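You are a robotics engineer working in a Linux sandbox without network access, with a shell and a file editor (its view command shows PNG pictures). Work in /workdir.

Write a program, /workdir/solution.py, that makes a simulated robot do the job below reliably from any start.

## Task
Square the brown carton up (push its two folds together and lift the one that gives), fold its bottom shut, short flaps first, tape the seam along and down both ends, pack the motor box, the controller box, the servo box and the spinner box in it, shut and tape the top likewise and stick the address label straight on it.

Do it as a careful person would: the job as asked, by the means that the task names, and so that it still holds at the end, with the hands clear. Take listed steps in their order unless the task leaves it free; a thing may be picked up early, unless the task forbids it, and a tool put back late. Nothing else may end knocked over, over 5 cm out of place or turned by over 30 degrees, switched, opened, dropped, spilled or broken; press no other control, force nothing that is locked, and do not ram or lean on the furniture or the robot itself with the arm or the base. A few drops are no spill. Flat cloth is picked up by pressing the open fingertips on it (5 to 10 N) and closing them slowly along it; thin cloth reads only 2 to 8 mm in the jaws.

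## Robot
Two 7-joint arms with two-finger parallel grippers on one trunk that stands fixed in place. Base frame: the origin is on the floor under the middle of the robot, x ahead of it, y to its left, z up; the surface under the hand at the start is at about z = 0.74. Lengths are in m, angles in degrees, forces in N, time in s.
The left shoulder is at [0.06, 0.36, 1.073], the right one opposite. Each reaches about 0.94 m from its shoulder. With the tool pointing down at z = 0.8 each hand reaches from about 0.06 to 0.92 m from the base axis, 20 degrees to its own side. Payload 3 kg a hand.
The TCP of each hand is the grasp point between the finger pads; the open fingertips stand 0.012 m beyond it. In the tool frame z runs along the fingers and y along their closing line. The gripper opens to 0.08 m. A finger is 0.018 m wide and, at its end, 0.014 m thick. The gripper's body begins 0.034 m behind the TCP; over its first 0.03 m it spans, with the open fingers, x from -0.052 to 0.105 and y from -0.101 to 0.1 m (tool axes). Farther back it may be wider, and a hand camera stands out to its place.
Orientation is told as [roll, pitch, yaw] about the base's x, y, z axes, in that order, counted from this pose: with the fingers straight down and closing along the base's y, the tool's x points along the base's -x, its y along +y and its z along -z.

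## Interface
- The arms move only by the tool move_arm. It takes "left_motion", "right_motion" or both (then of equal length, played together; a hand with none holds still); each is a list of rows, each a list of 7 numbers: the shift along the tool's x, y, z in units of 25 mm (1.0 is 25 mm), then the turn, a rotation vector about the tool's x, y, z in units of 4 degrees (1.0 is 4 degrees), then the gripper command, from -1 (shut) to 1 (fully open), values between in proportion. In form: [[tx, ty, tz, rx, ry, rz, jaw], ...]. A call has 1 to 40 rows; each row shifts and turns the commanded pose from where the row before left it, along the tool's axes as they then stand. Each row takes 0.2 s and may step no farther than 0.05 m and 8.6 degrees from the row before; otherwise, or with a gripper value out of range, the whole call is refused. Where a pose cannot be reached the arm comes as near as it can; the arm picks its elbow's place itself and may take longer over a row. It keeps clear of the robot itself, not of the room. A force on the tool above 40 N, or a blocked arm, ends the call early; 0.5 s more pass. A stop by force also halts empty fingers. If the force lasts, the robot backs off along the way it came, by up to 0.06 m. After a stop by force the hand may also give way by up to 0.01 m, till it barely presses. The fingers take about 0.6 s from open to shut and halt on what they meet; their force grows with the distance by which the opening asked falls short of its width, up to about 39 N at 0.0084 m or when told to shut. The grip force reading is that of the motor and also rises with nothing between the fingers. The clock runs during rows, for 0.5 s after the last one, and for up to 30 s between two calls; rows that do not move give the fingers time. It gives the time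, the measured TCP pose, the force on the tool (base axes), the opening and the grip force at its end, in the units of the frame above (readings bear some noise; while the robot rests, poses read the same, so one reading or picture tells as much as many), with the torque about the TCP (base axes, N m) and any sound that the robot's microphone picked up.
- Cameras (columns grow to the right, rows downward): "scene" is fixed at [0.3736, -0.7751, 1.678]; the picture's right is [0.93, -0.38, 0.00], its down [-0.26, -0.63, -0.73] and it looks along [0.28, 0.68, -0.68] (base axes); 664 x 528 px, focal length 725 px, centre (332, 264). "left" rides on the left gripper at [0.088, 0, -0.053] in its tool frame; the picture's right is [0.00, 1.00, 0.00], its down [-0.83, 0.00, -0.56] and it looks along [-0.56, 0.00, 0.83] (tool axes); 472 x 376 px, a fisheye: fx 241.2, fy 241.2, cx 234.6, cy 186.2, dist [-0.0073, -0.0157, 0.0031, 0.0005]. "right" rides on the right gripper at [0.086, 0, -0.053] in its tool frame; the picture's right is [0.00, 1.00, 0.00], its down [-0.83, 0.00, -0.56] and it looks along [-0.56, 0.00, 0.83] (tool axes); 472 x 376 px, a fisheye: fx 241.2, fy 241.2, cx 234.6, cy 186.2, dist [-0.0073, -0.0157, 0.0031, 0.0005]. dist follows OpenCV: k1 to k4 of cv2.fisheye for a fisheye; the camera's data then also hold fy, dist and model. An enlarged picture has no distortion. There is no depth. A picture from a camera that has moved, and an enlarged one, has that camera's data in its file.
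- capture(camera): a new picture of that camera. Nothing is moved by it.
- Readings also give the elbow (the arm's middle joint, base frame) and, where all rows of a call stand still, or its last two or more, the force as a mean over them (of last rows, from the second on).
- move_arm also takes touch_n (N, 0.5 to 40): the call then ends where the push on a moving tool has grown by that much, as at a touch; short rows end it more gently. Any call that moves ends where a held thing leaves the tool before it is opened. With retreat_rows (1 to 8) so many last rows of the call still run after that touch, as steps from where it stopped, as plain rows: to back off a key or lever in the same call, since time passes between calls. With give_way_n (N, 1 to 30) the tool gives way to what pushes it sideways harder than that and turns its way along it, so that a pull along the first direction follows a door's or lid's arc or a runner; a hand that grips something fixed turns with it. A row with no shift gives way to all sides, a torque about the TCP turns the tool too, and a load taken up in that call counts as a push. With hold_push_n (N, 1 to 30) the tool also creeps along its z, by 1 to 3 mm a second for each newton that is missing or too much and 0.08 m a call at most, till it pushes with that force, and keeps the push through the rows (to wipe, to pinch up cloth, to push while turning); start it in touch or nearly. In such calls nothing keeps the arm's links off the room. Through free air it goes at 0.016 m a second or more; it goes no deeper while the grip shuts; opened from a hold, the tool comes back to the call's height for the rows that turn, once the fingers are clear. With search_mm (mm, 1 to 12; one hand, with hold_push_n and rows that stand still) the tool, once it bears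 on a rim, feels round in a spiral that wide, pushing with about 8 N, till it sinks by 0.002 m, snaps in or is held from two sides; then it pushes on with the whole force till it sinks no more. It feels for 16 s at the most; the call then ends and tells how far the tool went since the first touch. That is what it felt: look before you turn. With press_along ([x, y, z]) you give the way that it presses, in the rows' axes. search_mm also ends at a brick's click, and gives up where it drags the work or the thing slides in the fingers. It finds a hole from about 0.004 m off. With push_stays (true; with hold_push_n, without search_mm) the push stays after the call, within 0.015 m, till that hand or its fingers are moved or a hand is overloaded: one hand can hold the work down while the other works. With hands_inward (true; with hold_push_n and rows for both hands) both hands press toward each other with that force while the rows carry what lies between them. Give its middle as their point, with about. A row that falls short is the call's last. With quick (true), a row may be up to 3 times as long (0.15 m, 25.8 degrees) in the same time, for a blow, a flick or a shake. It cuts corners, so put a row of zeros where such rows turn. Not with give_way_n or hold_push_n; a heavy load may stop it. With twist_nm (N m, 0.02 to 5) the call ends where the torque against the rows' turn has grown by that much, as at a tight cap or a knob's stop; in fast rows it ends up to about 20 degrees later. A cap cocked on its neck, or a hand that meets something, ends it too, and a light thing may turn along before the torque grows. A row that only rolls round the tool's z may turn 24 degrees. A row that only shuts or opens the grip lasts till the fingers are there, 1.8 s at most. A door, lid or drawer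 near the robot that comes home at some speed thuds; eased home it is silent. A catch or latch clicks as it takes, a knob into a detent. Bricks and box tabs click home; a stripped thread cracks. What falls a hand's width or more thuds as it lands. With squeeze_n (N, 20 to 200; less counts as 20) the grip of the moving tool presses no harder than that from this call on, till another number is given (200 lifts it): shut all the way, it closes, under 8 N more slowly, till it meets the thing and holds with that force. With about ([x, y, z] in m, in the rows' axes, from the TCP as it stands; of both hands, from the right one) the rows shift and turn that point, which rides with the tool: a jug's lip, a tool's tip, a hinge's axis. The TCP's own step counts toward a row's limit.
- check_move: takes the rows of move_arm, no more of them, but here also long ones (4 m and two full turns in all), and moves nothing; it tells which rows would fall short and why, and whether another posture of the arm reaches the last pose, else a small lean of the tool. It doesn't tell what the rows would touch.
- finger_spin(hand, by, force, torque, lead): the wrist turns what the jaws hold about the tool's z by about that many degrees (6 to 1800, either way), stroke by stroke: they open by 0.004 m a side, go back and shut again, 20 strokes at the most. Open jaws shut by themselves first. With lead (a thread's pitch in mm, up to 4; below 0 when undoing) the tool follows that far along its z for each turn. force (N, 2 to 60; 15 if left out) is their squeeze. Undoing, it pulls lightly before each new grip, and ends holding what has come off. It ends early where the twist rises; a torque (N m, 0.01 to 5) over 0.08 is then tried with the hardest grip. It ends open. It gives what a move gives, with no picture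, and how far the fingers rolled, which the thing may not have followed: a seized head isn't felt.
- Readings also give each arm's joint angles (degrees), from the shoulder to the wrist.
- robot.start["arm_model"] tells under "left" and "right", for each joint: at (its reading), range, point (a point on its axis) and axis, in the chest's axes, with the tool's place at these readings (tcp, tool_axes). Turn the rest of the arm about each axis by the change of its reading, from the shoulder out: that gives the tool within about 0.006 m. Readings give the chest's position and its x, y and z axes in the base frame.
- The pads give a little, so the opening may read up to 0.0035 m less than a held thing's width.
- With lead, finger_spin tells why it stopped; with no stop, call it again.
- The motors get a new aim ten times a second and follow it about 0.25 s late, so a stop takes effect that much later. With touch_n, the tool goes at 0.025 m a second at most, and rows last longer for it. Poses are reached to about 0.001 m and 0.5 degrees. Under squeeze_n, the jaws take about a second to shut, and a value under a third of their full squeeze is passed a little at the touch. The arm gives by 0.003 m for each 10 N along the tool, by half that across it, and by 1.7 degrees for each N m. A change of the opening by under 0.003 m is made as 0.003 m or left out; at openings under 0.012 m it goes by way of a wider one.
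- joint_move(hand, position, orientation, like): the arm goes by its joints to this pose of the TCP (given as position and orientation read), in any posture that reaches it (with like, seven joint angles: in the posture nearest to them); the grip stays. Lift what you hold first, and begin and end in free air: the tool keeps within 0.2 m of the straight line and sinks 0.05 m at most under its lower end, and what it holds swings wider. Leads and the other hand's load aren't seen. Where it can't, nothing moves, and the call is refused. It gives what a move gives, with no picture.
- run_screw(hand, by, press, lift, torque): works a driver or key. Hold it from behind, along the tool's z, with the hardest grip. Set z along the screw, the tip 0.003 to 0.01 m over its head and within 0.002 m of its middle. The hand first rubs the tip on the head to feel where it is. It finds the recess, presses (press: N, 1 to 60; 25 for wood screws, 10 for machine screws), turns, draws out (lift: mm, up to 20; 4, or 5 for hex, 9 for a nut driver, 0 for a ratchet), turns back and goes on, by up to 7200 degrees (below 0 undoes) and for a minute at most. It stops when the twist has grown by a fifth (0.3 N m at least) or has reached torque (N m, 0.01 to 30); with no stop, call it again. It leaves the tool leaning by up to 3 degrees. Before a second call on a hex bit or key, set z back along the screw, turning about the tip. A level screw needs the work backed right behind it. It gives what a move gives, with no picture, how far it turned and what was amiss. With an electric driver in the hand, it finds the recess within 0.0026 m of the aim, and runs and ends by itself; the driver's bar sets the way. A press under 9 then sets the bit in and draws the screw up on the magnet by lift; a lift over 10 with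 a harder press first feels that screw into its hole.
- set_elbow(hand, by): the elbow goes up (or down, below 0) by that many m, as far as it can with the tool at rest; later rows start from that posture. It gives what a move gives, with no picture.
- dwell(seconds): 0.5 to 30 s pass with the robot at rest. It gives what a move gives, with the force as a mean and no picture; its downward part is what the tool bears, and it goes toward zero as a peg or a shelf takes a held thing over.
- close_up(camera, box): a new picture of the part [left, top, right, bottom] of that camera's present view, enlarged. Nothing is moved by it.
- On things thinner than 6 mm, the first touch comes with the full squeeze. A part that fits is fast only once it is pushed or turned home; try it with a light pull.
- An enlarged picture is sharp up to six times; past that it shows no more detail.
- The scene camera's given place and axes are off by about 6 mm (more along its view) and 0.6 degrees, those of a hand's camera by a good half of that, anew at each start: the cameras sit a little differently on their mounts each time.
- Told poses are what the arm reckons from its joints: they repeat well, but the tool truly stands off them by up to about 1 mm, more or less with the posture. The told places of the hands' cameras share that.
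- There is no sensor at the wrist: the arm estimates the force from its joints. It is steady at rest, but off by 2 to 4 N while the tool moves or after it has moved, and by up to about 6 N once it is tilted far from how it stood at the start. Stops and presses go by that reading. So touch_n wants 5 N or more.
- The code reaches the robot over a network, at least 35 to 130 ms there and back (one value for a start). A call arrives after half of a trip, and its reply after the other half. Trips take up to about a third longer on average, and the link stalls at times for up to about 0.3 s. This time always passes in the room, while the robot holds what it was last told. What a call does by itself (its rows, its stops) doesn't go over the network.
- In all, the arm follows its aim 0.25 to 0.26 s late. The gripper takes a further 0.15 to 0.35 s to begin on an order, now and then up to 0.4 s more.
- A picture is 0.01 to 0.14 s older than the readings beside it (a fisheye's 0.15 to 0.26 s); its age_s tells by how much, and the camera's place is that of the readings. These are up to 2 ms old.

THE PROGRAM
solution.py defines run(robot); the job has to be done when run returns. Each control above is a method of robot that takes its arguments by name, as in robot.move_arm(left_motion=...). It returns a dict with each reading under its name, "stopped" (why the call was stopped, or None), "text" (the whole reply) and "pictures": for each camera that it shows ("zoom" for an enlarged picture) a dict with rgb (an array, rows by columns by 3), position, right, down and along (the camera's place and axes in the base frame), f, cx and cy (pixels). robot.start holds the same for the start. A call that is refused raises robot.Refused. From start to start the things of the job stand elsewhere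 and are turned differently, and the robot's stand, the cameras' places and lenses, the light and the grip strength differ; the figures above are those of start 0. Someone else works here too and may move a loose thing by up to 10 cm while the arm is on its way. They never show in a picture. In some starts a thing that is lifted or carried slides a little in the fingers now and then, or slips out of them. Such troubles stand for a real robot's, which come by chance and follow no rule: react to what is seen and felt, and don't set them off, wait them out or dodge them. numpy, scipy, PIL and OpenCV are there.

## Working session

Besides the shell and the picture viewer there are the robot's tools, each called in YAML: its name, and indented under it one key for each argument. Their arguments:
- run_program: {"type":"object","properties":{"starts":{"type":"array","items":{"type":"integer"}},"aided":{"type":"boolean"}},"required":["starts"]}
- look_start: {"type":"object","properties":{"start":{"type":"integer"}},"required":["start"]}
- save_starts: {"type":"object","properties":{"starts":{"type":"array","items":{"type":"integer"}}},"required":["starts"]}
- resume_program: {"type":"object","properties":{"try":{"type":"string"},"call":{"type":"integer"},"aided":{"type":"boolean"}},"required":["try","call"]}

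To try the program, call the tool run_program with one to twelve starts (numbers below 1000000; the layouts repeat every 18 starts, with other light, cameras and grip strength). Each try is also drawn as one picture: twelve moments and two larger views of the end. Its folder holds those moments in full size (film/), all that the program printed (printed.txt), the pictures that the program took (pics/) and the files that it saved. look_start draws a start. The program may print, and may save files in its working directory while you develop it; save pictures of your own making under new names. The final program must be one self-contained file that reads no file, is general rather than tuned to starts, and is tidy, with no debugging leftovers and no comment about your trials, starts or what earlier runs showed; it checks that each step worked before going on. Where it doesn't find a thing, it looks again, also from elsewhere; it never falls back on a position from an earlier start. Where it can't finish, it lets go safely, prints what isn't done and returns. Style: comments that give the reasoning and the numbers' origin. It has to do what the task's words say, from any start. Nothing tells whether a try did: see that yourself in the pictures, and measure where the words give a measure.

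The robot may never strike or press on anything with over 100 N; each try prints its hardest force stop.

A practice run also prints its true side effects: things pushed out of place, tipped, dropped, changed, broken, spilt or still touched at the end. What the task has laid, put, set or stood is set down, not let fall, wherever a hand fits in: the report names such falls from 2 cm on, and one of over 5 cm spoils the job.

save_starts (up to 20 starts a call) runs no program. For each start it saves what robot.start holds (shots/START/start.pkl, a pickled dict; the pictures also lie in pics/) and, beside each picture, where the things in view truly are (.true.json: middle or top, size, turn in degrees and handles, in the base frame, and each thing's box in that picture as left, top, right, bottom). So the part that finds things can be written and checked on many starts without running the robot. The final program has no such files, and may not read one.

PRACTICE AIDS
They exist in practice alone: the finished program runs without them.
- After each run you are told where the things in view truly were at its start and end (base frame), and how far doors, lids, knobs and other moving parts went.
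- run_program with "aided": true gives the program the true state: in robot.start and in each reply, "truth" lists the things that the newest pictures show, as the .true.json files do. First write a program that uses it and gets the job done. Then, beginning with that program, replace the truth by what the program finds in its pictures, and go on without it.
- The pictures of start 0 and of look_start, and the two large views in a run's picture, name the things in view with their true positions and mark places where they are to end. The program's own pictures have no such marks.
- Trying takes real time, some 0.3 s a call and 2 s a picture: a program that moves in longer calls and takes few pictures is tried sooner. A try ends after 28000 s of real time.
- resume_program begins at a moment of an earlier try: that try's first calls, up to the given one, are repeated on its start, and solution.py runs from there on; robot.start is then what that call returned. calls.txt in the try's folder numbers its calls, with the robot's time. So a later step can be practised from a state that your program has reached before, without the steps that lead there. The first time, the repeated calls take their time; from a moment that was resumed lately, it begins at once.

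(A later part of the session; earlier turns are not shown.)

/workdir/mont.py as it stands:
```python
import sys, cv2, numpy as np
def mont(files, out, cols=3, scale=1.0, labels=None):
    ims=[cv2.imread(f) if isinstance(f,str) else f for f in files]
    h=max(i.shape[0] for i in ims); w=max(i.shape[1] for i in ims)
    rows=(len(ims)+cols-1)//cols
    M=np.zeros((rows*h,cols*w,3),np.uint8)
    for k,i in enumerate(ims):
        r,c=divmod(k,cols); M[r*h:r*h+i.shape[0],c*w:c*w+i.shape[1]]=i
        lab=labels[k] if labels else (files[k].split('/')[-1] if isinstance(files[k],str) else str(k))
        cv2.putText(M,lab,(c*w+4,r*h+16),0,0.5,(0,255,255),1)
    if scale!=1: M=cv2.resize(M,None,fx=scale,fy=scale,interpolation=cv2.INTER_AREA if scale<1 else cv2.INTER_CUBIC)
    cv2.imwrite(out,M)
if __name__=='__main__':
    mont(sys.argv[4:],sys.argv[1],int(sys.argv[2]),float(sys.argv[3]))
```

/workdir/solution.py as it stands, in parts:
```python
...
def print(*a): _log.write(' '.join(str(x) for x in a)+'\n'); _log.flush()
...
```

View /workdir/v/a.png

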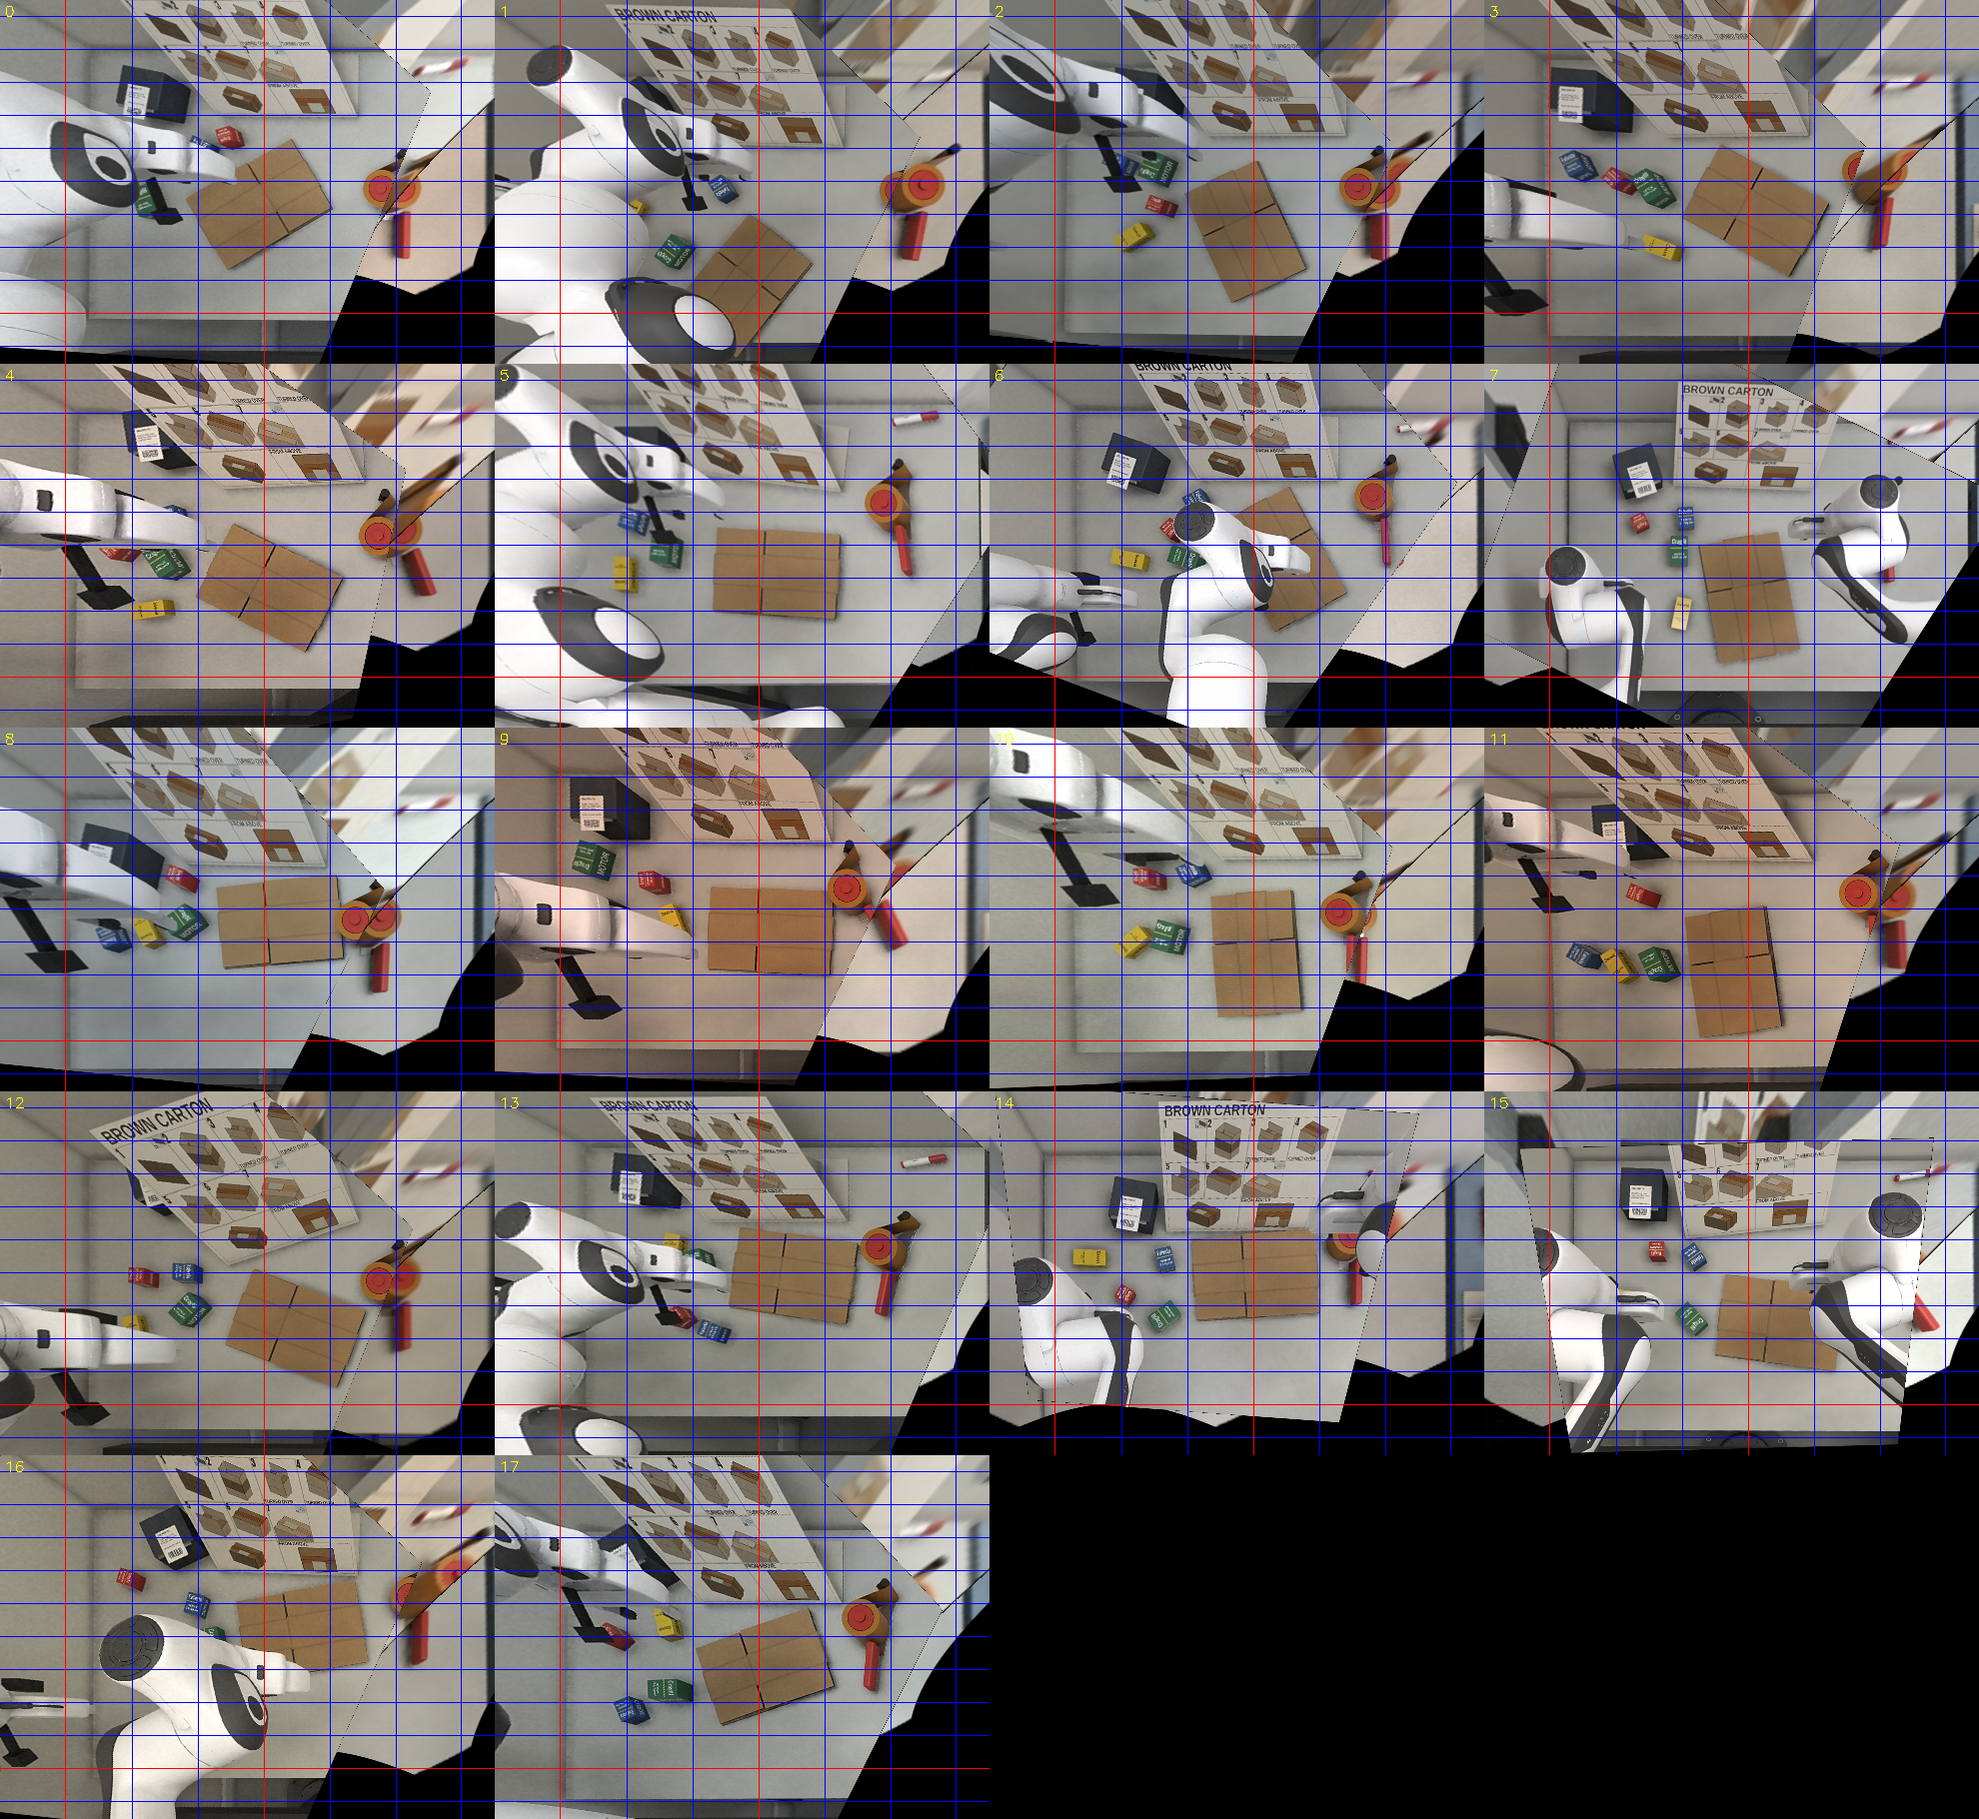

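```bash
cd /workdir; ls; cat lib0.py; cat mk.sh; cat last.sh
```

```text
kin.py
last.sh
lib0.py
mk.sh
mont.py
pics
runs
shots
solution.py
start0
v
import numpy as np, json, cv2
from scipy.spatial.transform import Rotation as Rot
np.set_printoptions(precision=4,suppress=True,linewidth=200)
_log=open('log.txt','w')
def print(*a): _log.write(' '.join(str(x) for x in a)+'\n'); _log.flush()
R0=np.diag([-1.,1,-1])
def A(*a): return np.array(a[0] if len(a)==1 else a,float)
def unit(v): v=A(v); return v/np.linalg.norm(v)
def rot(axis,deg): return Rot.from_rotvec(unit(axis)*np.radians(deg)).as_matrix()
X,Y,Z=np.eye(3)
def ori(*rpy): return Rot.from_euler('xyz',A(*rpy),degrees=True).as_matrix()@R0
def rpy(R): return Rot.from_matrix(R@R0).as_euler('xyz',degrees=True)
def frame(z,x):
    z=unit(z); x=unit(A(x)-z*(z@A(x))); return np.column_stack([x,np.cross(z,x),z])
def ang(Ra,Rb): return np.degrees(Rot.from_matrix(Ra.T@Rb).magnitude())
def slerp(Ra,Rb,t): return Ra@Rot.from_rotvec(Rot.from_matrix(Ra.T@Rb).as_rotvec()*t).as_matrix()
class Bot:
    def __init__(s,robot):
        s.r=robot; s.s=robot.start; s.n=0
        s.jaw={h:float(np.clip(s.s[h+'_gripper_width'],0,0.08)) for h in('left','right')}
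        for h in s.jaw:
            if s.s[h+'_grasp_force']>8: s.jaw[h]=0.
        s.cmd={h:s.pose(h) for h in s.jaw}
        s.truth={t['name']:t for t in s.s.get('truth',[])}
        s.verbose=True; s.known=dict(s.truth)
    def pose(s,h): return A(s.s[h+'_position']),ori(s.s[h+'_orientation'])
    def force(s,h): return A(s.s[h+'_wrist_force'])
    def take(s,r):
        s.n+=1
        if 'left_position' in r: s.s=r
        if 'truth' in r: s.truth={t['name']:t for t in r['truth']}; s.known.update(s.truth)
        return r
    def dense(s,h,way,v,w):
        p,R=s.cmd[h]; j=s.jaw[h]; out=[]
        for q in way:
            p1=p if q[0] is None else A(q[0]); R1=R if len(q)<2 or q[1] is None else q[1]; j1=j if len(q)<3 or q[2] is None else q[2]
            out.append((p1,R1,j1,int(max(1,np.ceil(np.linalg.norm(p1-p)/v-1e-6),np.ceil(ang(R,R1)/w-1e-6)))))
            p,R,j=p1,R1,j1
        return out
    def move(s,left=None,right=None,v=0.04,w=8,tag='',**kw):
        ways={h:s.dense(h,x,v,w) for h,x in(('left',left),('right',right)) if x}
        m=max(len(x) for x in ways.values())
        for x in ways.values():
            while len(x)<m: x.append(x[-1][:3]+(1,))
        ns=[max(x[i][3] for x in ways.values()) for i in range(m)]
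        seq={}
        for h,x in ways.items():
            p,R=s.cmd[h]; seq[h]=[]
            for (p1,R1,j,_),n in zip(x,ns):
                seq[h]+=[(p+(p1-p)*k/n,slerp(R,R1,k/n),j) for k in range(1,n+1)]
                p,R=p1,R1
        for a in range(0,sum(ns),40):
            args={}
            for h,x in seq.items():
                p,R=s.cmd[h]; rows=[]
                for p1,R1,j in x[a:a+40]:
                    rows.append([float(c) for c in(*(R.T@(p1-p)/0.025),*(Rot.from_matrix(R.T@R1).as_rotvec(degrees=True)/4),np.clip(j/0.04-1,-1,1))])
                    p,R=p1,R1
                args[h+'_motion']=rows; s.cmd[h]=(p,R); s.jaw[h]=j
            r=s.take(s.r.move_arm(**args,**kw))
            if s.verbose: s.show(tag,list(seq))
            if r['stopped'] or 'out of reach' in r['text'] or 'hold_push_n' in kw or 'give_way_n' in kw:
                for h in seq: s.cmd[h]=s.pose(h)
            if r['stopped'] or 'out of reach' in r['text']: break
        return r
    def go(s,h,p=None,R=None,jaw=None,**kw): return s.move(**{h:[(p,R,jaw)]},**kw)
    def show(s,tag,hs=('left','right')):
        r=s.s; t=f"[{s.n}]{tag}"
        for h in hs:
            p,R=s.pose(h)
            f=lambda v,d=0:','.join(f'{x:.{d}f}' for x in v)
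            t+=f" {h[0].upper()} {f(p*1000)} e{f((p-s.cmd[h][0])*1000)} F{f(s.force(h))} w{r[h+'_gripper_width']*1000:.1f}"
        extra=[l for l in r['text'].split('\n') if not l.startswith(('time_s','left_','right_','chest','left joints allow','right joints allow'))]
        print(t,('STOP '+r['stopped'][11:75]) if r['stopped'] else '',*[e[:160] for e in extra if not e.startswith('stopped in')],'|',s.angtxt())
    def cap(s,c='scene'): return s.take(s.r.capture(camera=c))['pictures'][c]
    def zoom(s,c,box): return s.take(s.r.close_up(camera=c,box=[int(x) for x in box]))['pictures']['zoom']
    def dwell(s,t): r=s.take(s.r.dwell(seconds=t)); s.show('dwell'); return r
    def angles(s): print('    ',s.angtxt())
    def angtxt(s):
        return ' '.join(map(str,(' '.join(''.join(w[0] for w in n[13:].replace('back','kack').split()[:2])+'='+str(int(t['now'])) for n,t in sorted(s.truth.items()) if 'now' in t),*[f"C{','.join(str(round(x*1000)) for x in t['centre'])} y{t['yaw']:.0f} t{t['tilt']}" for n,t in s.truth.items() if n=='brown carton'])))
def campose(c,look,x):
    "tool pose that puts the hand camera at c looking along look, picture-up toward x"
    Rc=frame(look,x)@frame([-0.56,0,0.83],[0.83,0,0.56]).T
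    return A(c)-Rc@A(0.087,0,-0.053),Rc

def show_truth(b,*names):
    for n,t in b.truth.items():
        if any(k in n for k in names): print('      ',{k:v for k,v in t.items() if k not in('box','moves','shut_open')})
def proj(pic,P):
    d=np.atleast_2d(P)-pic['position']; x,y,z=d@pic['right'],d@pic['down'],d@pic['along']
    if pic.get('model')=='fisheye':
        r=np.hypot(x,y)+1e-12; t=np.arctan2(r,z); k=pic['dist']; td=t*(1+k[0]*t**2+k[1]*t**4+k[2]*t**6+k[3]*t**8)
        return np.c_[pic['cx']+pic['f']*td*x/r,pic['cy']+pic['fy']*td*y/r]
    return np.c_[pic['cx']+pic['f']*x/z,pic['cy']+pic['f']*y/z]
def zoom_at(b,c,pic,P,rad):
    u,v=proj(pic,P)[0]; r=rad*pic['f']/np.linalg.norm(A(P)-pic['position']); H,W=pic['rgb'].shape[:2]
    return b.zoom(c,[max(0,u-r),max(0,v-r),min(W,u+r),min(H,v+r)])
def gunpose(c,s,psi,n=Z):
    h=np.cos(np.radians(psi))*s+np.sin(np.radians(psi))*n; t=np.cross(s,n); v=np.cross(t,h)
    return c+0.183*h+0.037*v-0.002*t,np.column_stack([h,v,t])
def joints(b,h): print('      q',b.s[h+'_joint angles'],b.s[h+'_elbow'])
def cstate(b):
    c=b.known['brown carton']; ex=rot(Z,c['yaw'])@X; C=A(c['centre']); C[2]=0.74; return C,ex,c['yaw']
def drag(b,h,mid,yaw):
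    C,ex,y0=cstate(b); M=C+0.075*ex; d=(yaw-y0+180)%360-180
    R=ori(0,0,(y0+90+90+d/2)%180-90-d/2)
    b.go(h,M+0.1*Z,R,0.08); b.go(h,M+0.03*Z); b.go(h,M+0.0205*Z,v=0.005)
    b.go(h,A(*mid,0.7605),rot(Z,d)@R,v=0.015,w=3); b.go(h,A(*mid,0.86))
#!/bin/bash
cat /workdir/lib0.py - > /workdir/solution.py
#!/bin/bash
# last.sh [cols scale [glob]] : print log of the newest run, montage of its pictures
cd /workdir; d=$(ls -d runs/* | tail -1); echo $d; cat $d/log.txt 2>/dev/null | cut -c1-260; tail -5 $d/printed.txt | cut -c1-300
if [ -n "$1" ]; then python3 mont.py v/a.png $1 $2 $(ls $d/pics/*${3}*.png | grep -v 000_); fi
```

```bash
cd /workdir; cat kin.py; ls runs; cat solution.py | tail -80; cat shots/15/pics/*scene.true.json | head -120
```

```text
import numpy as np, pickle
from scipy.spatial.transform import Rotation as Rot
from scipy.optimize import least_squares
np.set_printoptions(precision=4,suppress=True,linewidth=200)
D=pickle.load(open('/workdir/shots/0/start.pkl','rb')); M=D['arm_model']; CH=np.array(D['chest position'])
R0=np.diag([-1.,1,-1])
def A(*a): return np.array(a[0] if len(a)==1 else a,float)
def unit(v): v=A(v); return v/np.linalg.norm(v)
def rot(axis,deg): return Rot.from_rotvec(unit(axis)*np.radians(deg)).as_matrix()
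X,Y,Z=np.eye(3)
def ori(*rpy): return Rot.from_euler('xyz',A(*rpy),degrees=True).as_matrix()@R0
def frame(z,x):
    z=unit(z); x=unit(A(x)-z*(z@A(x))); return np.column_stack([x,np.cross(z,x),z])
def rod(a,t):
    K=np.array([[0,-a[2],a[1]],[a[2],0,-a[0]],[-a[1],a[0],0]]); return np.eye(3)+np.sin(t)*K+(1-np.cos(t))*K@K
def fk(h,q,full=False):
    m=M[h]; R=np.eye(3); t=np.zeros(3); P=[]; Ax=[]; Fr=[]
    for i in range(7):
        a=unit(m['axis'][i]); p=A(m['point'][i]); P.append(R@p+t+CH); Ax.append(R@a)
        Ri=rod(a,np.radians(q[i]-m['at'][i])); t=t+R@(p-Ri@p); R=R@Ri; Fr.append((R,t+CH))
    p=R@A(m['tcp'])+t+CH; Rt=R@A(m['tool_axes']).T
    return (p,Rt,np.array(P),np.array(Ax)) if full else (p,Rt)
def ik(h,p,R,q0,it=60,pref=None):
    lo,hi=A(M[h]['range']).T; q=A(q0).copy()
    for k in range(it):
        pp,RR,P,Ax=fk(h,q,True)
        e=np.r_[p-pp,0.3*Rot.from_matrix(R@RR.T).as_rotvec()]
        J=np.r_[np.cross(Ax,pp-P).T,0.3*Ax.T]
        if np.linalg.norm(e)<1e-4 and (pref is None or k>it//2): break
        Ji=J.T@np.linalg.inv(J@J.T+1e-4*np.eye(6)); d=np.degrees(Ji@e)
        if pref is not None and k<it-10:
            u=(q-(lo+hi)/2)/((hi-lo)/2); d+=(np.eye(7)-Ji@J)@(-pref*u**5)
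        q=np.clip(q+d/max(1,abs(d).max()/15),lo,hi)
    return q,np.linalg.norm(e)
def margin(h,q):
    lo,hi=A(M[h]['range']).T; return np.minimum(q-lo,hi-q).min()
def sols(h,p,R,n=30,seed=0):
    lo,hi=A(M[h]['range']).T; rs=np.random.RandomState(seed); out=[]
    for i in range(n):
        q,e=ik(h,A(p),R,M[h]['at'] if i==0 else rs.uniform(lo,hi),80,pref=10)
        if e<1e-3:
            if not any(abs(q-o).max()<25 for o in out): out.append(q)
    return sorted(out,key=lambda q:-margin(h,q))
if __name__=='__main__':
    print(fk('left',[64.1, 56.6, -60.6, 121.7, 146.7, 31.5, -103.4]),[0.6805, 0.3706, 0.8405])
    print(fk('right',[-45.0, -79.9, 100.6, 171.7, 99.1, 67.0, -35.9]),[0.3463, -0.3142, 0.8387])
    for h in M: print(fk(h,[0]*7,True))
002_start1
003_start14
004_start14
005_start9
006_start15
007_start15
008_start15
009_start15
010_start15
011_start15
012_start15
013_start15
            while len(x)<m: x.append(x[-1][:3]+(1,))
        ns=[max(x[i][3] for x in ways.values()) for i in range(m)]
        seq={}
        for h,x in ways.items():
            p,R=s.cmd[h]; seq[h]=[]
            for (p1,R1,j,_),n in zip(x,ns):
                seq[h]+=[(p+(p1-p)*k/n,slerp(R,R1,k/n),j) for k in range(1,n+1)]
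                p,R=p1,R1
        for a in range(0,sum(ns),40):
            args={}
            for h,x in seq.items():
                p,R=s.cmd[h]; rows=[]
                for p1,R1,j in x[a:a+40]:
                    rows.append([float(c) for c in(*(R.T@(p1-p)/0.025),*(Rot.from_matrix(R.T@R1).as_rotvec(degrees=True)/4),np.clip(j/0.04-1,-1,1))])
                    p,R=p1,R1
                args[h+'_motion']=rows; s.cmd[h]=(p,R); s.jaw[h]=j
            r=s.take(s.r.move_arm(**args,**kw))
            if s.verbose: s.show(tag,list(seq))
            if r['stopped'] or 'out of reach' in r['text'] or 'hold_push_n' in kw or 'give_way_n' in kw:
                for h in seq: s.cmd[h]=s.pose(h)
            if r['stopped'] or 'out of reach' in r['text']: break
        return r
    def go(s,h,p=None,R=None,jaw=None,**kw): return s.move(**{h:[(p,R,jaw)]},**kw)
    def show(s,tag,hs=('left','right')):
        r=s.s; t=f"[{s.n}]{tag}"
        for h in hs:
            p,R=s.pose(h)
            f=lambda v,d=0:','.join(f'{x:.{d}f}' for x in v)
            t+=f" {h[0].upper()} {f(p*1000)} e{f((p-s.cmd[h][0])*1000)} F{f(s.force(h))} w{r[h+'_gripper_width']*1000:.1f}"
        extra=[l for l in r['text'].split('\n') if not l.startswith(('time_s','left_','right_','chest','left joints allow','right joints allow'))]
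        print(t,('STOP '+r['stopped'][11:75]) if r['stopped'] else '',*[e[:160] for e in extra if not e.startswith('stopped in')],'|',s.angtxt())
    def cap(s,c='scene'): return s.take(s.r.capture(camera=c))['pictures'][c]
    def zoom(s,c,box): return s.take(s.r.close_up(camera=c,box=[int(x) for x in box]))['pictures']['zoom']
    def dwell(s,t): r=s.take(s.r.dwell(seconds=t)); s.show('dwell'); return r
    def angles(s): print('    ',s.angtxt())
    def angtxt(s):
        return ' '.join(map(str,(' '.join(''.join(w[0] for w in n[13:].replace('back','kack').split()[:2])+'='+str(int(t['now'])) for n,t in sorted(s.truth.items()) if 'now' in t),*[f"C{','.join(str(round(x*1000)) for x in t['centre'])} y{t['yaw']:.0f} t{t['tilt']}" for n,t in s.truth.items() if n=='brown carton'])))
def campose(c,look,x):
    "tool pose that puts the hand camera at c looking along look, picture-up toward x"
    Rc=frame(look,x)@frame([-0.56,0,0.83],[0.83,0,0.56]).T
    return A(c)-Rc@A(0.087,0,-0.053),Rc

def show_truth(b,*names):
    for n,t in b.truth.items():
        if any(k in n for k in names): print('      ',{k:v for k,v in t.items() if k not in('box','moves','shut_open')})
def proj(pic,P):
    d=np.atleast_2d(P)-pic['position']; x,y,z=d@pic['right'],d@pic['down'],d@pic['along']
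    if pic.get('model')=='fisheye':
        r=np.hypot(x,y)+1e-12; t=np.arctan2(r,z); k=pic['dist']; td=t*(1+k[0]*t**2+k[1]*t**4+k[2]*t**6+k[3]*t**8)
        return np.c_[pic['cx']+pic['f']*td*x/r,pic['cy']+pic['fy']*td*y/r]
    return np.c_[pic['cx']+pic['f']*x/z,pic['cy']+pic['f']*y/z]
def zoom_at(b,c,pic,P,rad):
    u,v=proj(pic,P)[0]; r=rad*pic['f']/np.linalg.norm(A(P)-pic['position']); H,W=pic['rgb'].shape[:2]
    return b.zoom(c,[max(0,u-r),max(0,v-r),min(W,u+r),min(H,v+r)])
def gunpose(c,s,psi,n=Z):
    h=np.cos(np.radians(psi))*s+np.sin(np.radians(psi))*n; t=np.cross(s,n); v=np.cross(t,h)
    return c+0.183*h+0.037*v-0.002*t,np.column_stack([h,v,t])
def joints(b,h): print('      q',b.s[h+'_joint angles'],b.s[h+'_elbow'])
def cstate(b):
    c=b.known['brown carton']; ex=rot(Z,c['yaw'])@X; C=A(c['centre']); C[2]=0.74; return C,ex,c['yaw']
def drag(b,h,mid,yaw):
    C,ex,y0=cstate(b); M=C+0.075*ex; d=(yaw-y0+180)%360-180
    R=ori(0,0,(y0+90+90+d/2)%180-90-d/2)
    b.go(h,M+0.1*Z,R,0.08); b.go(h,M+0.03*Z); b.go(h,M+0.0205*Z,v=0.005)
    b.go(h,A(*mid,0.7605),rot(Z,d)@R,v=0.015,w=3); b.go(h,A(*mid,0.86))
def run(robot):
    b=Bot(robot)
    C,ex,yaw=cstate(b)
    B=C+0.11*ex+0.003*Z
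    p=b.cmd['right'][0]
    b.go('right',p-0.045*Z,touch_n=6,v=0.01)
    b.go('right',b.cmd['right'][0]-0.002*Z)
    p=b.cmd['right'][0]; t0=np.radians(b.truth['brown carton left wall']['now'])
    b.move(left=[(b.cmd['left'][0]-0.03*ex+0.02*Z,),(b.cmd['left'][0]-0.1*ex+0.2*Z,)])
    for a in (90,100,110,120,130,140,120,100,90,80,70):
        t=np.radians(a)
        b.go('right',p+(0.147*(np.cos(t)-np.cos(t0)))*ex+0.147*(np.sin(t)-np.sin(t0))*Z,v=0.01)
        if a==140: b.cap('scene')
    b.go('right',b.cmd['right'][0]+0.12*ex+0.05*Z,v=0.01)
    b.dwell(2); b.cap('scene');b.dwell(20)
{"time_s": 0.0, "things": [{"name": "brown carton", "centre": [0.557, -0.014, 0.742], "size": [0.22, 0.096, 0.004], "yaw": -97.0, "tilt": 0, "foot_top_z": [0.74, 0.743]}, {"name": "motor box", "centre": [0.553, 0.176, 0.759], "size": [0.052, 0.085, 0.038], "yaw": 133.0, "tilt": 0, "foot_top_z": [0.74, 0.778], "box": [230, 240, 289, 303]}, {"name": "brown carton inside", "top": [0.515, -0.009, 0.818], "size": [0.208, 0.138], "yaw": -97.0}, {"name": "controller box", "centre": [0.615, 0.366, 0.752], "size": [0.045, 0.095, 0.024], "yaw": 172.0, "tilt": 0, "foot_top_z": [0.74, 0.764], "box": [133, 216, 160, 221]}, {"name": "servo box", "centre": [0.74, 0.17, 0.755], "size": [0.048, 0.062, 0.03], "yaw": 126.0, "tilt": 0, "foot_top_z": [0.74, 0.77], "box": [248, 143, 292, 191]}, {"name": "spinner box", "centre": [0.753, 0.278, 0.76], "size": [0.044, 0.044, 0.04], "yaw": 90.0, "tilt": 0, "foot_top_z": [0.74, 0.78], "box": [192, 140, 224, 174]}, {"name": "address label", "centre": [0.868, 0.314, 0.815], "size": [0.06, 0.09, 0.0], "yaw": -92.0, "tilt": 0, "foot_top_z": [0.814, 0.816], "box": [164, 55, 206, 105]}, {"name": "brown carton back wall", "centre": [0.538, -0.163, 0.751], "moves": "turns",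 "axis": [-0.99, 0.13, 0.0], "pivot": [0.524, -0.272, 0.749], "now": 178.0, "shut_open": [90.0, 0.0], "box": [396, 249, 505, 322]}, {"name": "brown carton back top flap", "centre": [0.624, -0.174, 0.751], "handles": [[0.653, -0.178, 0.751]], "moves": "turns", "axis": [0.13, 0.99, 0.0], "pivot": [0.586, -0.169, 0.751], "now": 0.0, "shut_open": [90.0, 0.0], "box": [406, 207, 488, 259]}, {"name": "brown carton back bottom flap", "centre": [0.452, -0.152, 0.751], "handles": [[0.418, -0.184, 0.751]], "moves": "turns", "axis": [-0.13, -0.99, 0.0], "pivot": [0.49, -0.157, 0.751], "now": 0.0, "shut_open": [90.0, 0.0], "box": [392, 306, 530, 374]}, {"name": "brown carton front top flap", "centre": [0.643, -0.025, 0.742], "handles": [[0.672, -0.029, 0.742]], "moves": "turns", "axis": [-0.13, -0.99, 0.0], "pivot": [0.605, -0.02, 0.742], "now": 0.0, "shut_open": [90.0, 0.0], "box": [324, 196, 411, 251]}, {"name": "brown carton left wall", "centre": [0.561, 0.021, 0.748], "moves": "turns", "axis": [-0.99, 0.13, 0.0], "pivot": [0.552, -0.054, 0.749], "now": 2.0, "shut_open": [90.0, 0.0], "box": [305, 239, 403, 304]}, {"name": "brown carton front bottom flap", "centre": [0.471, -0.003, 0.742], "handles": [[0.446, 0.036, 0.742]], "moves": "turns", "axis": [0.13, 0.99, 0.0], "pivot": [0.509, -0.008, 0.742], "now": 0.0, "shut_open": [90.0, 0.0], "box": [300, 307, 430, 359]}, {"name": "brown carton left top flap", "centre": [0.643, 0.01, 0.748], "handles": [[0.673, 0.006, 0.748]], "moves": "turns", "axis": [0.13, 0.99, -0.03], "pivot": [0.605, 0.015, 0.748], "now": 0.0, "shut_open": [90.0, 0.0], "box": [317, 197, 408, 251]}, {"name": "brown carton left bottom flap", "centre": [0.48, 0.031, 0.748], "handles": [[0.447, 0.011, 0.749]], "moves": "turns", "axis": [-0.13, -0.99, 0.03], "pivot":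 [0.518, 0.026, 0.748], "now": 0.0, "shut_open": [90.0, 0.0], "box": [300, 290, 395, 350]}, {"name": "red tape gun", "centre": [0.641, -0.413, 0.769], "size": [0.307, 0.125, 0.058], "yaw": 35.0, "tilt": 0, "foot_top_z": [0.74, 0.798], "handles": [[0.575, -0.481, 0.769]]}]}
```

View /workdir/start0/pics/000_scene.png

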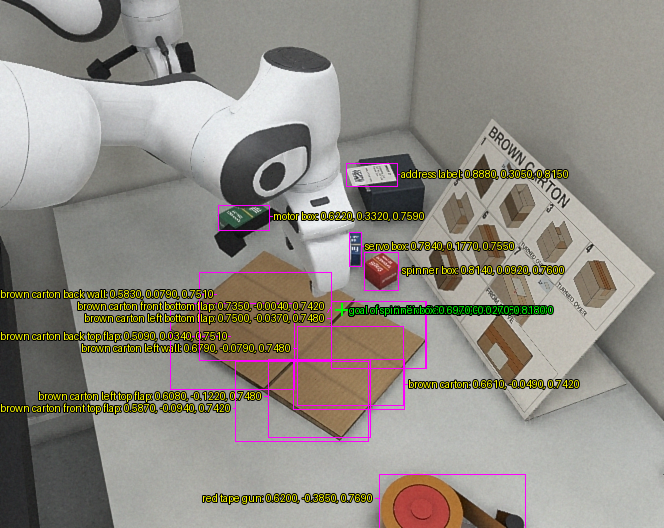

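```bash
cd /workdir; ls v runs/012_start15 runs/012_start15/pics runs/012_start15/film; cat runs/012_start15/calls.txt | cut -c1-150; cat runs/012_start15/log.txt; cat runs/012_start15/solution.py 2>/dev/null | sed -n '/^def run/,$p'; python3 -c "
import pickle
d=pickle.load(open('shots/0/start.pkl','rb')); print(d['arm_model']); print(d.keys())"
```

```text
runs/012_start15:
calls.txt
film
film.png
log.txt
pics
printed.txt
solution.py

runs/012_start15/film:
00_0s.png
01_6s.png
02_6s.png
03_11s.png
04_17s.png
05_23s.png
06_23s.png
07_26s.png
08_32s.png
09_32s.png
10_32s.png
11_32s.png

runs/012_start15/pics:
024_scene.json
024_scene.png
028_scene.json
028_scene.png

v:
a.png
b.png
1 1.7 s move_arm
2 2.7 s move_arm
3 3.7 s move_arm
4 5.8 s move_arm
5 7.0 s move_arm
6 10.3 s move_arm
7 11.5 s move_arm
8 12.7 s move_arm
9 14.4 s move_arm
10 15.2 s move_arm
11 16.2 s move_arm
12 17.2 s move_arm
13 18.2 s move_arm
14 19.4 s move_arm
15 20.6 s move_arm
16 21.9 s move_arm
17 23.3 s move_arm
18 24.7 s move_arm
19 25.9 s move_arm
20 26.0 s capture
21 29.0 s move_arm
22 31.6 s dwell
23 31.7 s capture
[1] L 464,53,852 e-1,0,-1 F-2,-1,0 w29.4 R 466,-356,860 e1,0,-0 F2,0,-0 w30.4  | kb=0 kt=0 kw=178 fb=0 ft=0 lb=0 lt=0 lw=2 C465,-76,742 y-90 t0
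[2] L 465,53,773 e0,-0,-0 F1,0,2 w29.4 R 467,-356,770 e2,0,-0 F0,-1,-1 w30.4  | kb=0 kt=0 kw=178 fb=0 ft=0 lb=0 lt=0 lw=2 C465,-76,742 y-90 t0
[3] L 465,48,753 e0,-0,-0 F0,-2,3 w29.4 R 467,-350,754 e2,1,0 F1,-0,-0 w30.4  | kb=0 kt=0 kw=178 fb=0 ft=0 lb=0 lt=0 lw=2 C465,-76,742 y-90 t0
[4] L 465,43,752 e0,8,-1 F-2,22,7 w29.4 R 467,-343,754 e2,-8,0 F-1,-25,-0 w30.4  | kb=0 kt=0 kw=178 fb=0 ft=0 lb=0 lt=0 lw=2 C466,-75,742 y-90 t0
[5] L 465,43,752 e0,8,-1 F-2,22,7 w29.4 R 466,-342,759 e1,-7,-0 F0,-26,-2 w30.4  | kb=0 kt=0 kw=176 fb=0 ft=0 lb=0 lt=0 lw=3 C466,-75,742 y-90 t0
[6] L 465,44,752 e0,9,-1 F-1,22,6 w29.4 R 466,-341,769 e1,-8,-0 F2,-22,0 w30.4  | kb=0 kt=0 kw=172 fb=0 ft=0 lb=0 lt=0 lw=7 C466,-75,742 y-90 t0
[7] L 465,44,753 e0,7,-0 F-0,16,4 w29.4 R 467,-338,788 e2,-5,1 F2,-19,0 w30.4  | kb=0 kt=0 kw=165 fb=0 ft=0 lb=0 lt=0 lw=14 C466,-75,742 y-90 t0
[8] L 465,44,753 e0,5,-0 F-2,13,3 w29.4 R 467,-334,800 e2,-4,1 F3,-15,1 w30.4  | kb=0 kt=0 kw=160 fb=0 ft=0 lb=0 lt=0 lw=20 C466,-75,742 y-90 t0
[9] L 465,45,752 e0,2,-1 F-1,5,1 w29.4 R 466,-325,822 e1,-2,-0 F1,-9,0 w30.4  | kb=0 kt=0 kw=150 fb=0 ft=0 lb=0 lt=0 lw=29 C465,-75,742 y-90 t0
[10] L 465,45,752 e0,2,-1 F-1,6,2 w29.4 R 466,-310,845 e1,-1,1 F1,-9,3 w30.4  | kb=0 kt=0 kw=140 fb=0 ft=0 lb=0 lt=0 lw=39 C465,-75,742 y-90 t0
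[11] L 465,47,754 e-0,2,-1 F-3,5,3 w29.4 R 467,-293,862 e2,-2,1 F1,-8,4 w30.4  | kb=0 kt=0 kw=130 fb=0 ft=0 lb=0 lt=0 lw=49 C465,-74,743 y-90 t1
[12] L 464,48,755 e-1,1,-0 F-1,3,1 w29.4 R 466,-270,876 e1,-1,0 F1,-4,-1 w30.4  | kb=0 kt=0 kw=118 fb=0 ft=0 lb=0 lt=0 lw=61 C465,-74,745 y-90 t2
[13] L 464,47,756 e-1,-0,-0 F1,-0,2 w29.4 R 466,-247,887 e1,-0,-0 F0,-4,0 w30.4  | kb=0 kt=0 kw=107 fb=0 ft=0 lb=0 lt=0 lw=73 C465,-75,746 y-90 t2
[14] L 465,48,756 e-0,0,-0 F1,-0,-0 w29.4 R 465,-221,894 e0,0,-0 F1,-3,-0 w30.4  | kb=0 kt=0 kw=96 fb=0 ft=0 lb=0 lt=0 lw=83 C465,-75,747 y-90 t2
[16] R 467,-342,894 e2,0,-0 F1,1,-0 w30.4  | kb=0 kw=154 fb=0 ft=0 lb=0 lt=0 lw=25 rt=0 rw=25 C466,-79,742 y-89 t0
[17]dwell L 464,48,756 e-1,-0,-0 F0,-2,1 w29.4 R 467,-341,893 e2,0,-0 F1,1,-0 w30.4  | kb=0 kw=154 fb=0 ft=0 lb=0 lt=0 lw=25 rt=0 rw=25 C466,-79,742 y-89 t0
def run(robot):
    b=Bot(robot)
    C,ex,yaw=cstate(b)
    lf=C-0.11*ex; rf=C+0.26*ex
    R=ori(0,0,-90)
    def stop(beta,x):
        RL=rot(X,-beta)@R
        tip=RL@A(-0.009,0,0.012); low=RL@A(0.009,0,0.012)
        pl=lf-tip+x*ex; pl[2]=0.741-low[2]
        return pl,RL
    b.move(left=[(stop(0,-0.01)[0]+0.1*Z,R,0.03)],right=[(rf+0.02*ex+0.12*Z,R,0.03)])
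    b.move(left=[(stop(0,-0.01)[0]+0.02*Z,)],right=[(rf+0.02*ex+0.03*Z,)])
    b.move(left=[stop(0,-0.005)],right=[(rf+0.015*ex+0.014*Z,)],v=0.01)
    b.move(left=[stop(0,0.008)],right=[(rf-0.001*ex+0.014*Z,)],v=0.003)
    p=b.cmd['right'][0]
    for a in (4,8,15,20,30,40,50,60,70,80):
        t=np.radians(a); t0=np.radians(2)
        relax=0.008*np.clip((a-8)/22,0,1)
        b.move(right=[(p+(0.147*(np.cos(t)-np.cos(t0))+relax)*ex+0.147*(np.sin(t)-np.sin(t0))*Z,)],left=[stop(np.clip(a-40,0,32),0.008-relax)],v=0.01,w=3)
    b.cap('scene')
    b.go('right',b.cmd['right'][0]+0.12*ex,v=0.01)
    b.dwell(2); b.cap('scene')
{'left': {'at': [3.02, -16.69, 5.14, 135.7, 1.76, 60.93, 7.17], 'range': [[-164.0, 164.0], [-99.0, 99.0], [-164.0, 164.0], [6.0, 174.0], [-164.0, 164.0], [-33.0, 179.0], [-209.0, 119.0]], 'point': [[0.06, 0.36, 0.0], [0.06, 0.36, 0.0], [-0.0306, 0.3648, 0.3027], [0.0476, 0.3533, 0.3263], [0.4201, 0.3042, 0.2118], [0.4201, 0.3042, 0.2118], [0.5074, 0.2933, 0.1048]], 'axis': [[0.0, 0.0, -1.0], [0.0527, 0.9986, 0.0], [0.2868, -0.0151, -0.9579], [0.1382, 0.9901, 0.0257], [-0.8673, 0.1084, 0.4858], [0.1234, 0.9924, -0.0011], [0.0, 0.0011, 1.0]], 'slides': [False, False, False, False, False, False, False], 'tcp': [0.5074, 0.2931, 0.0048], 'tool_axes': [[-1.0, -0.0014, 0.0], [-0.0014, 1.0, -0.0011], [0.0, -0.0011, -1.0]]}, 'right': {'at': [18.29, 6.16, 5.29, 113.58, -0.65, 60.3, 23.89], 'range': [[-164.0, 164.0], [-99.0, 99.0], [-164.0, 164.0], [6.0, 174.0], [-164.0, 164.0], [-33.0, 179.0], [-209.0, 119.0]], 'point': [[0.06, -0.36, 0.0], [0.06, -0.36, 0.0], [0.0922, -0.3494, 0.3142], [0.1673, -0.3165, 0.3054], [0.5101, -0.1658, 0.1867], [0.5101, -0.1658, 0.1867], [0.5905, -0.1302, 0.0797]], 'axis': [[0.0, 0.0, 1.0], [-0.3139, 0.9495, 0.0], [0.1018, 0.0337, 0.9942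], [-0.3996, 0.9166, 0.0099], [0.7942, 0.3516, -0.4956], [-0.4048, 0.9144, 0.0], [-0.0002, -0.0001, -1.0]], 'slides': [False, False, False, False, False, False, False], 'tcp': [0.5905, -0.1302, -0.0203], 'tool_axes': [[-1.0, 0.0002, 0.0002], [0.0002, 1.0, -0.0001], [-0.0002, -0.0001, -1.0]]}}
dict_keys(['stopped', 'text', 'time_s', 'left_position', 'left_orientation', 'left_wrist_force', 'left_torque', 'left_gripper_width', 'left_grasp_force', 'left_joint angles', 'left_elbow', 'right_position', 'right_orientation', 'right_wrist_force', 'right_torque', 'right_gripper_width', 'right_grasp_force', 'right_joint angles', 'right_elbow', 'chest position', 'chest axes', 'pictures', 'arm_model'])
```

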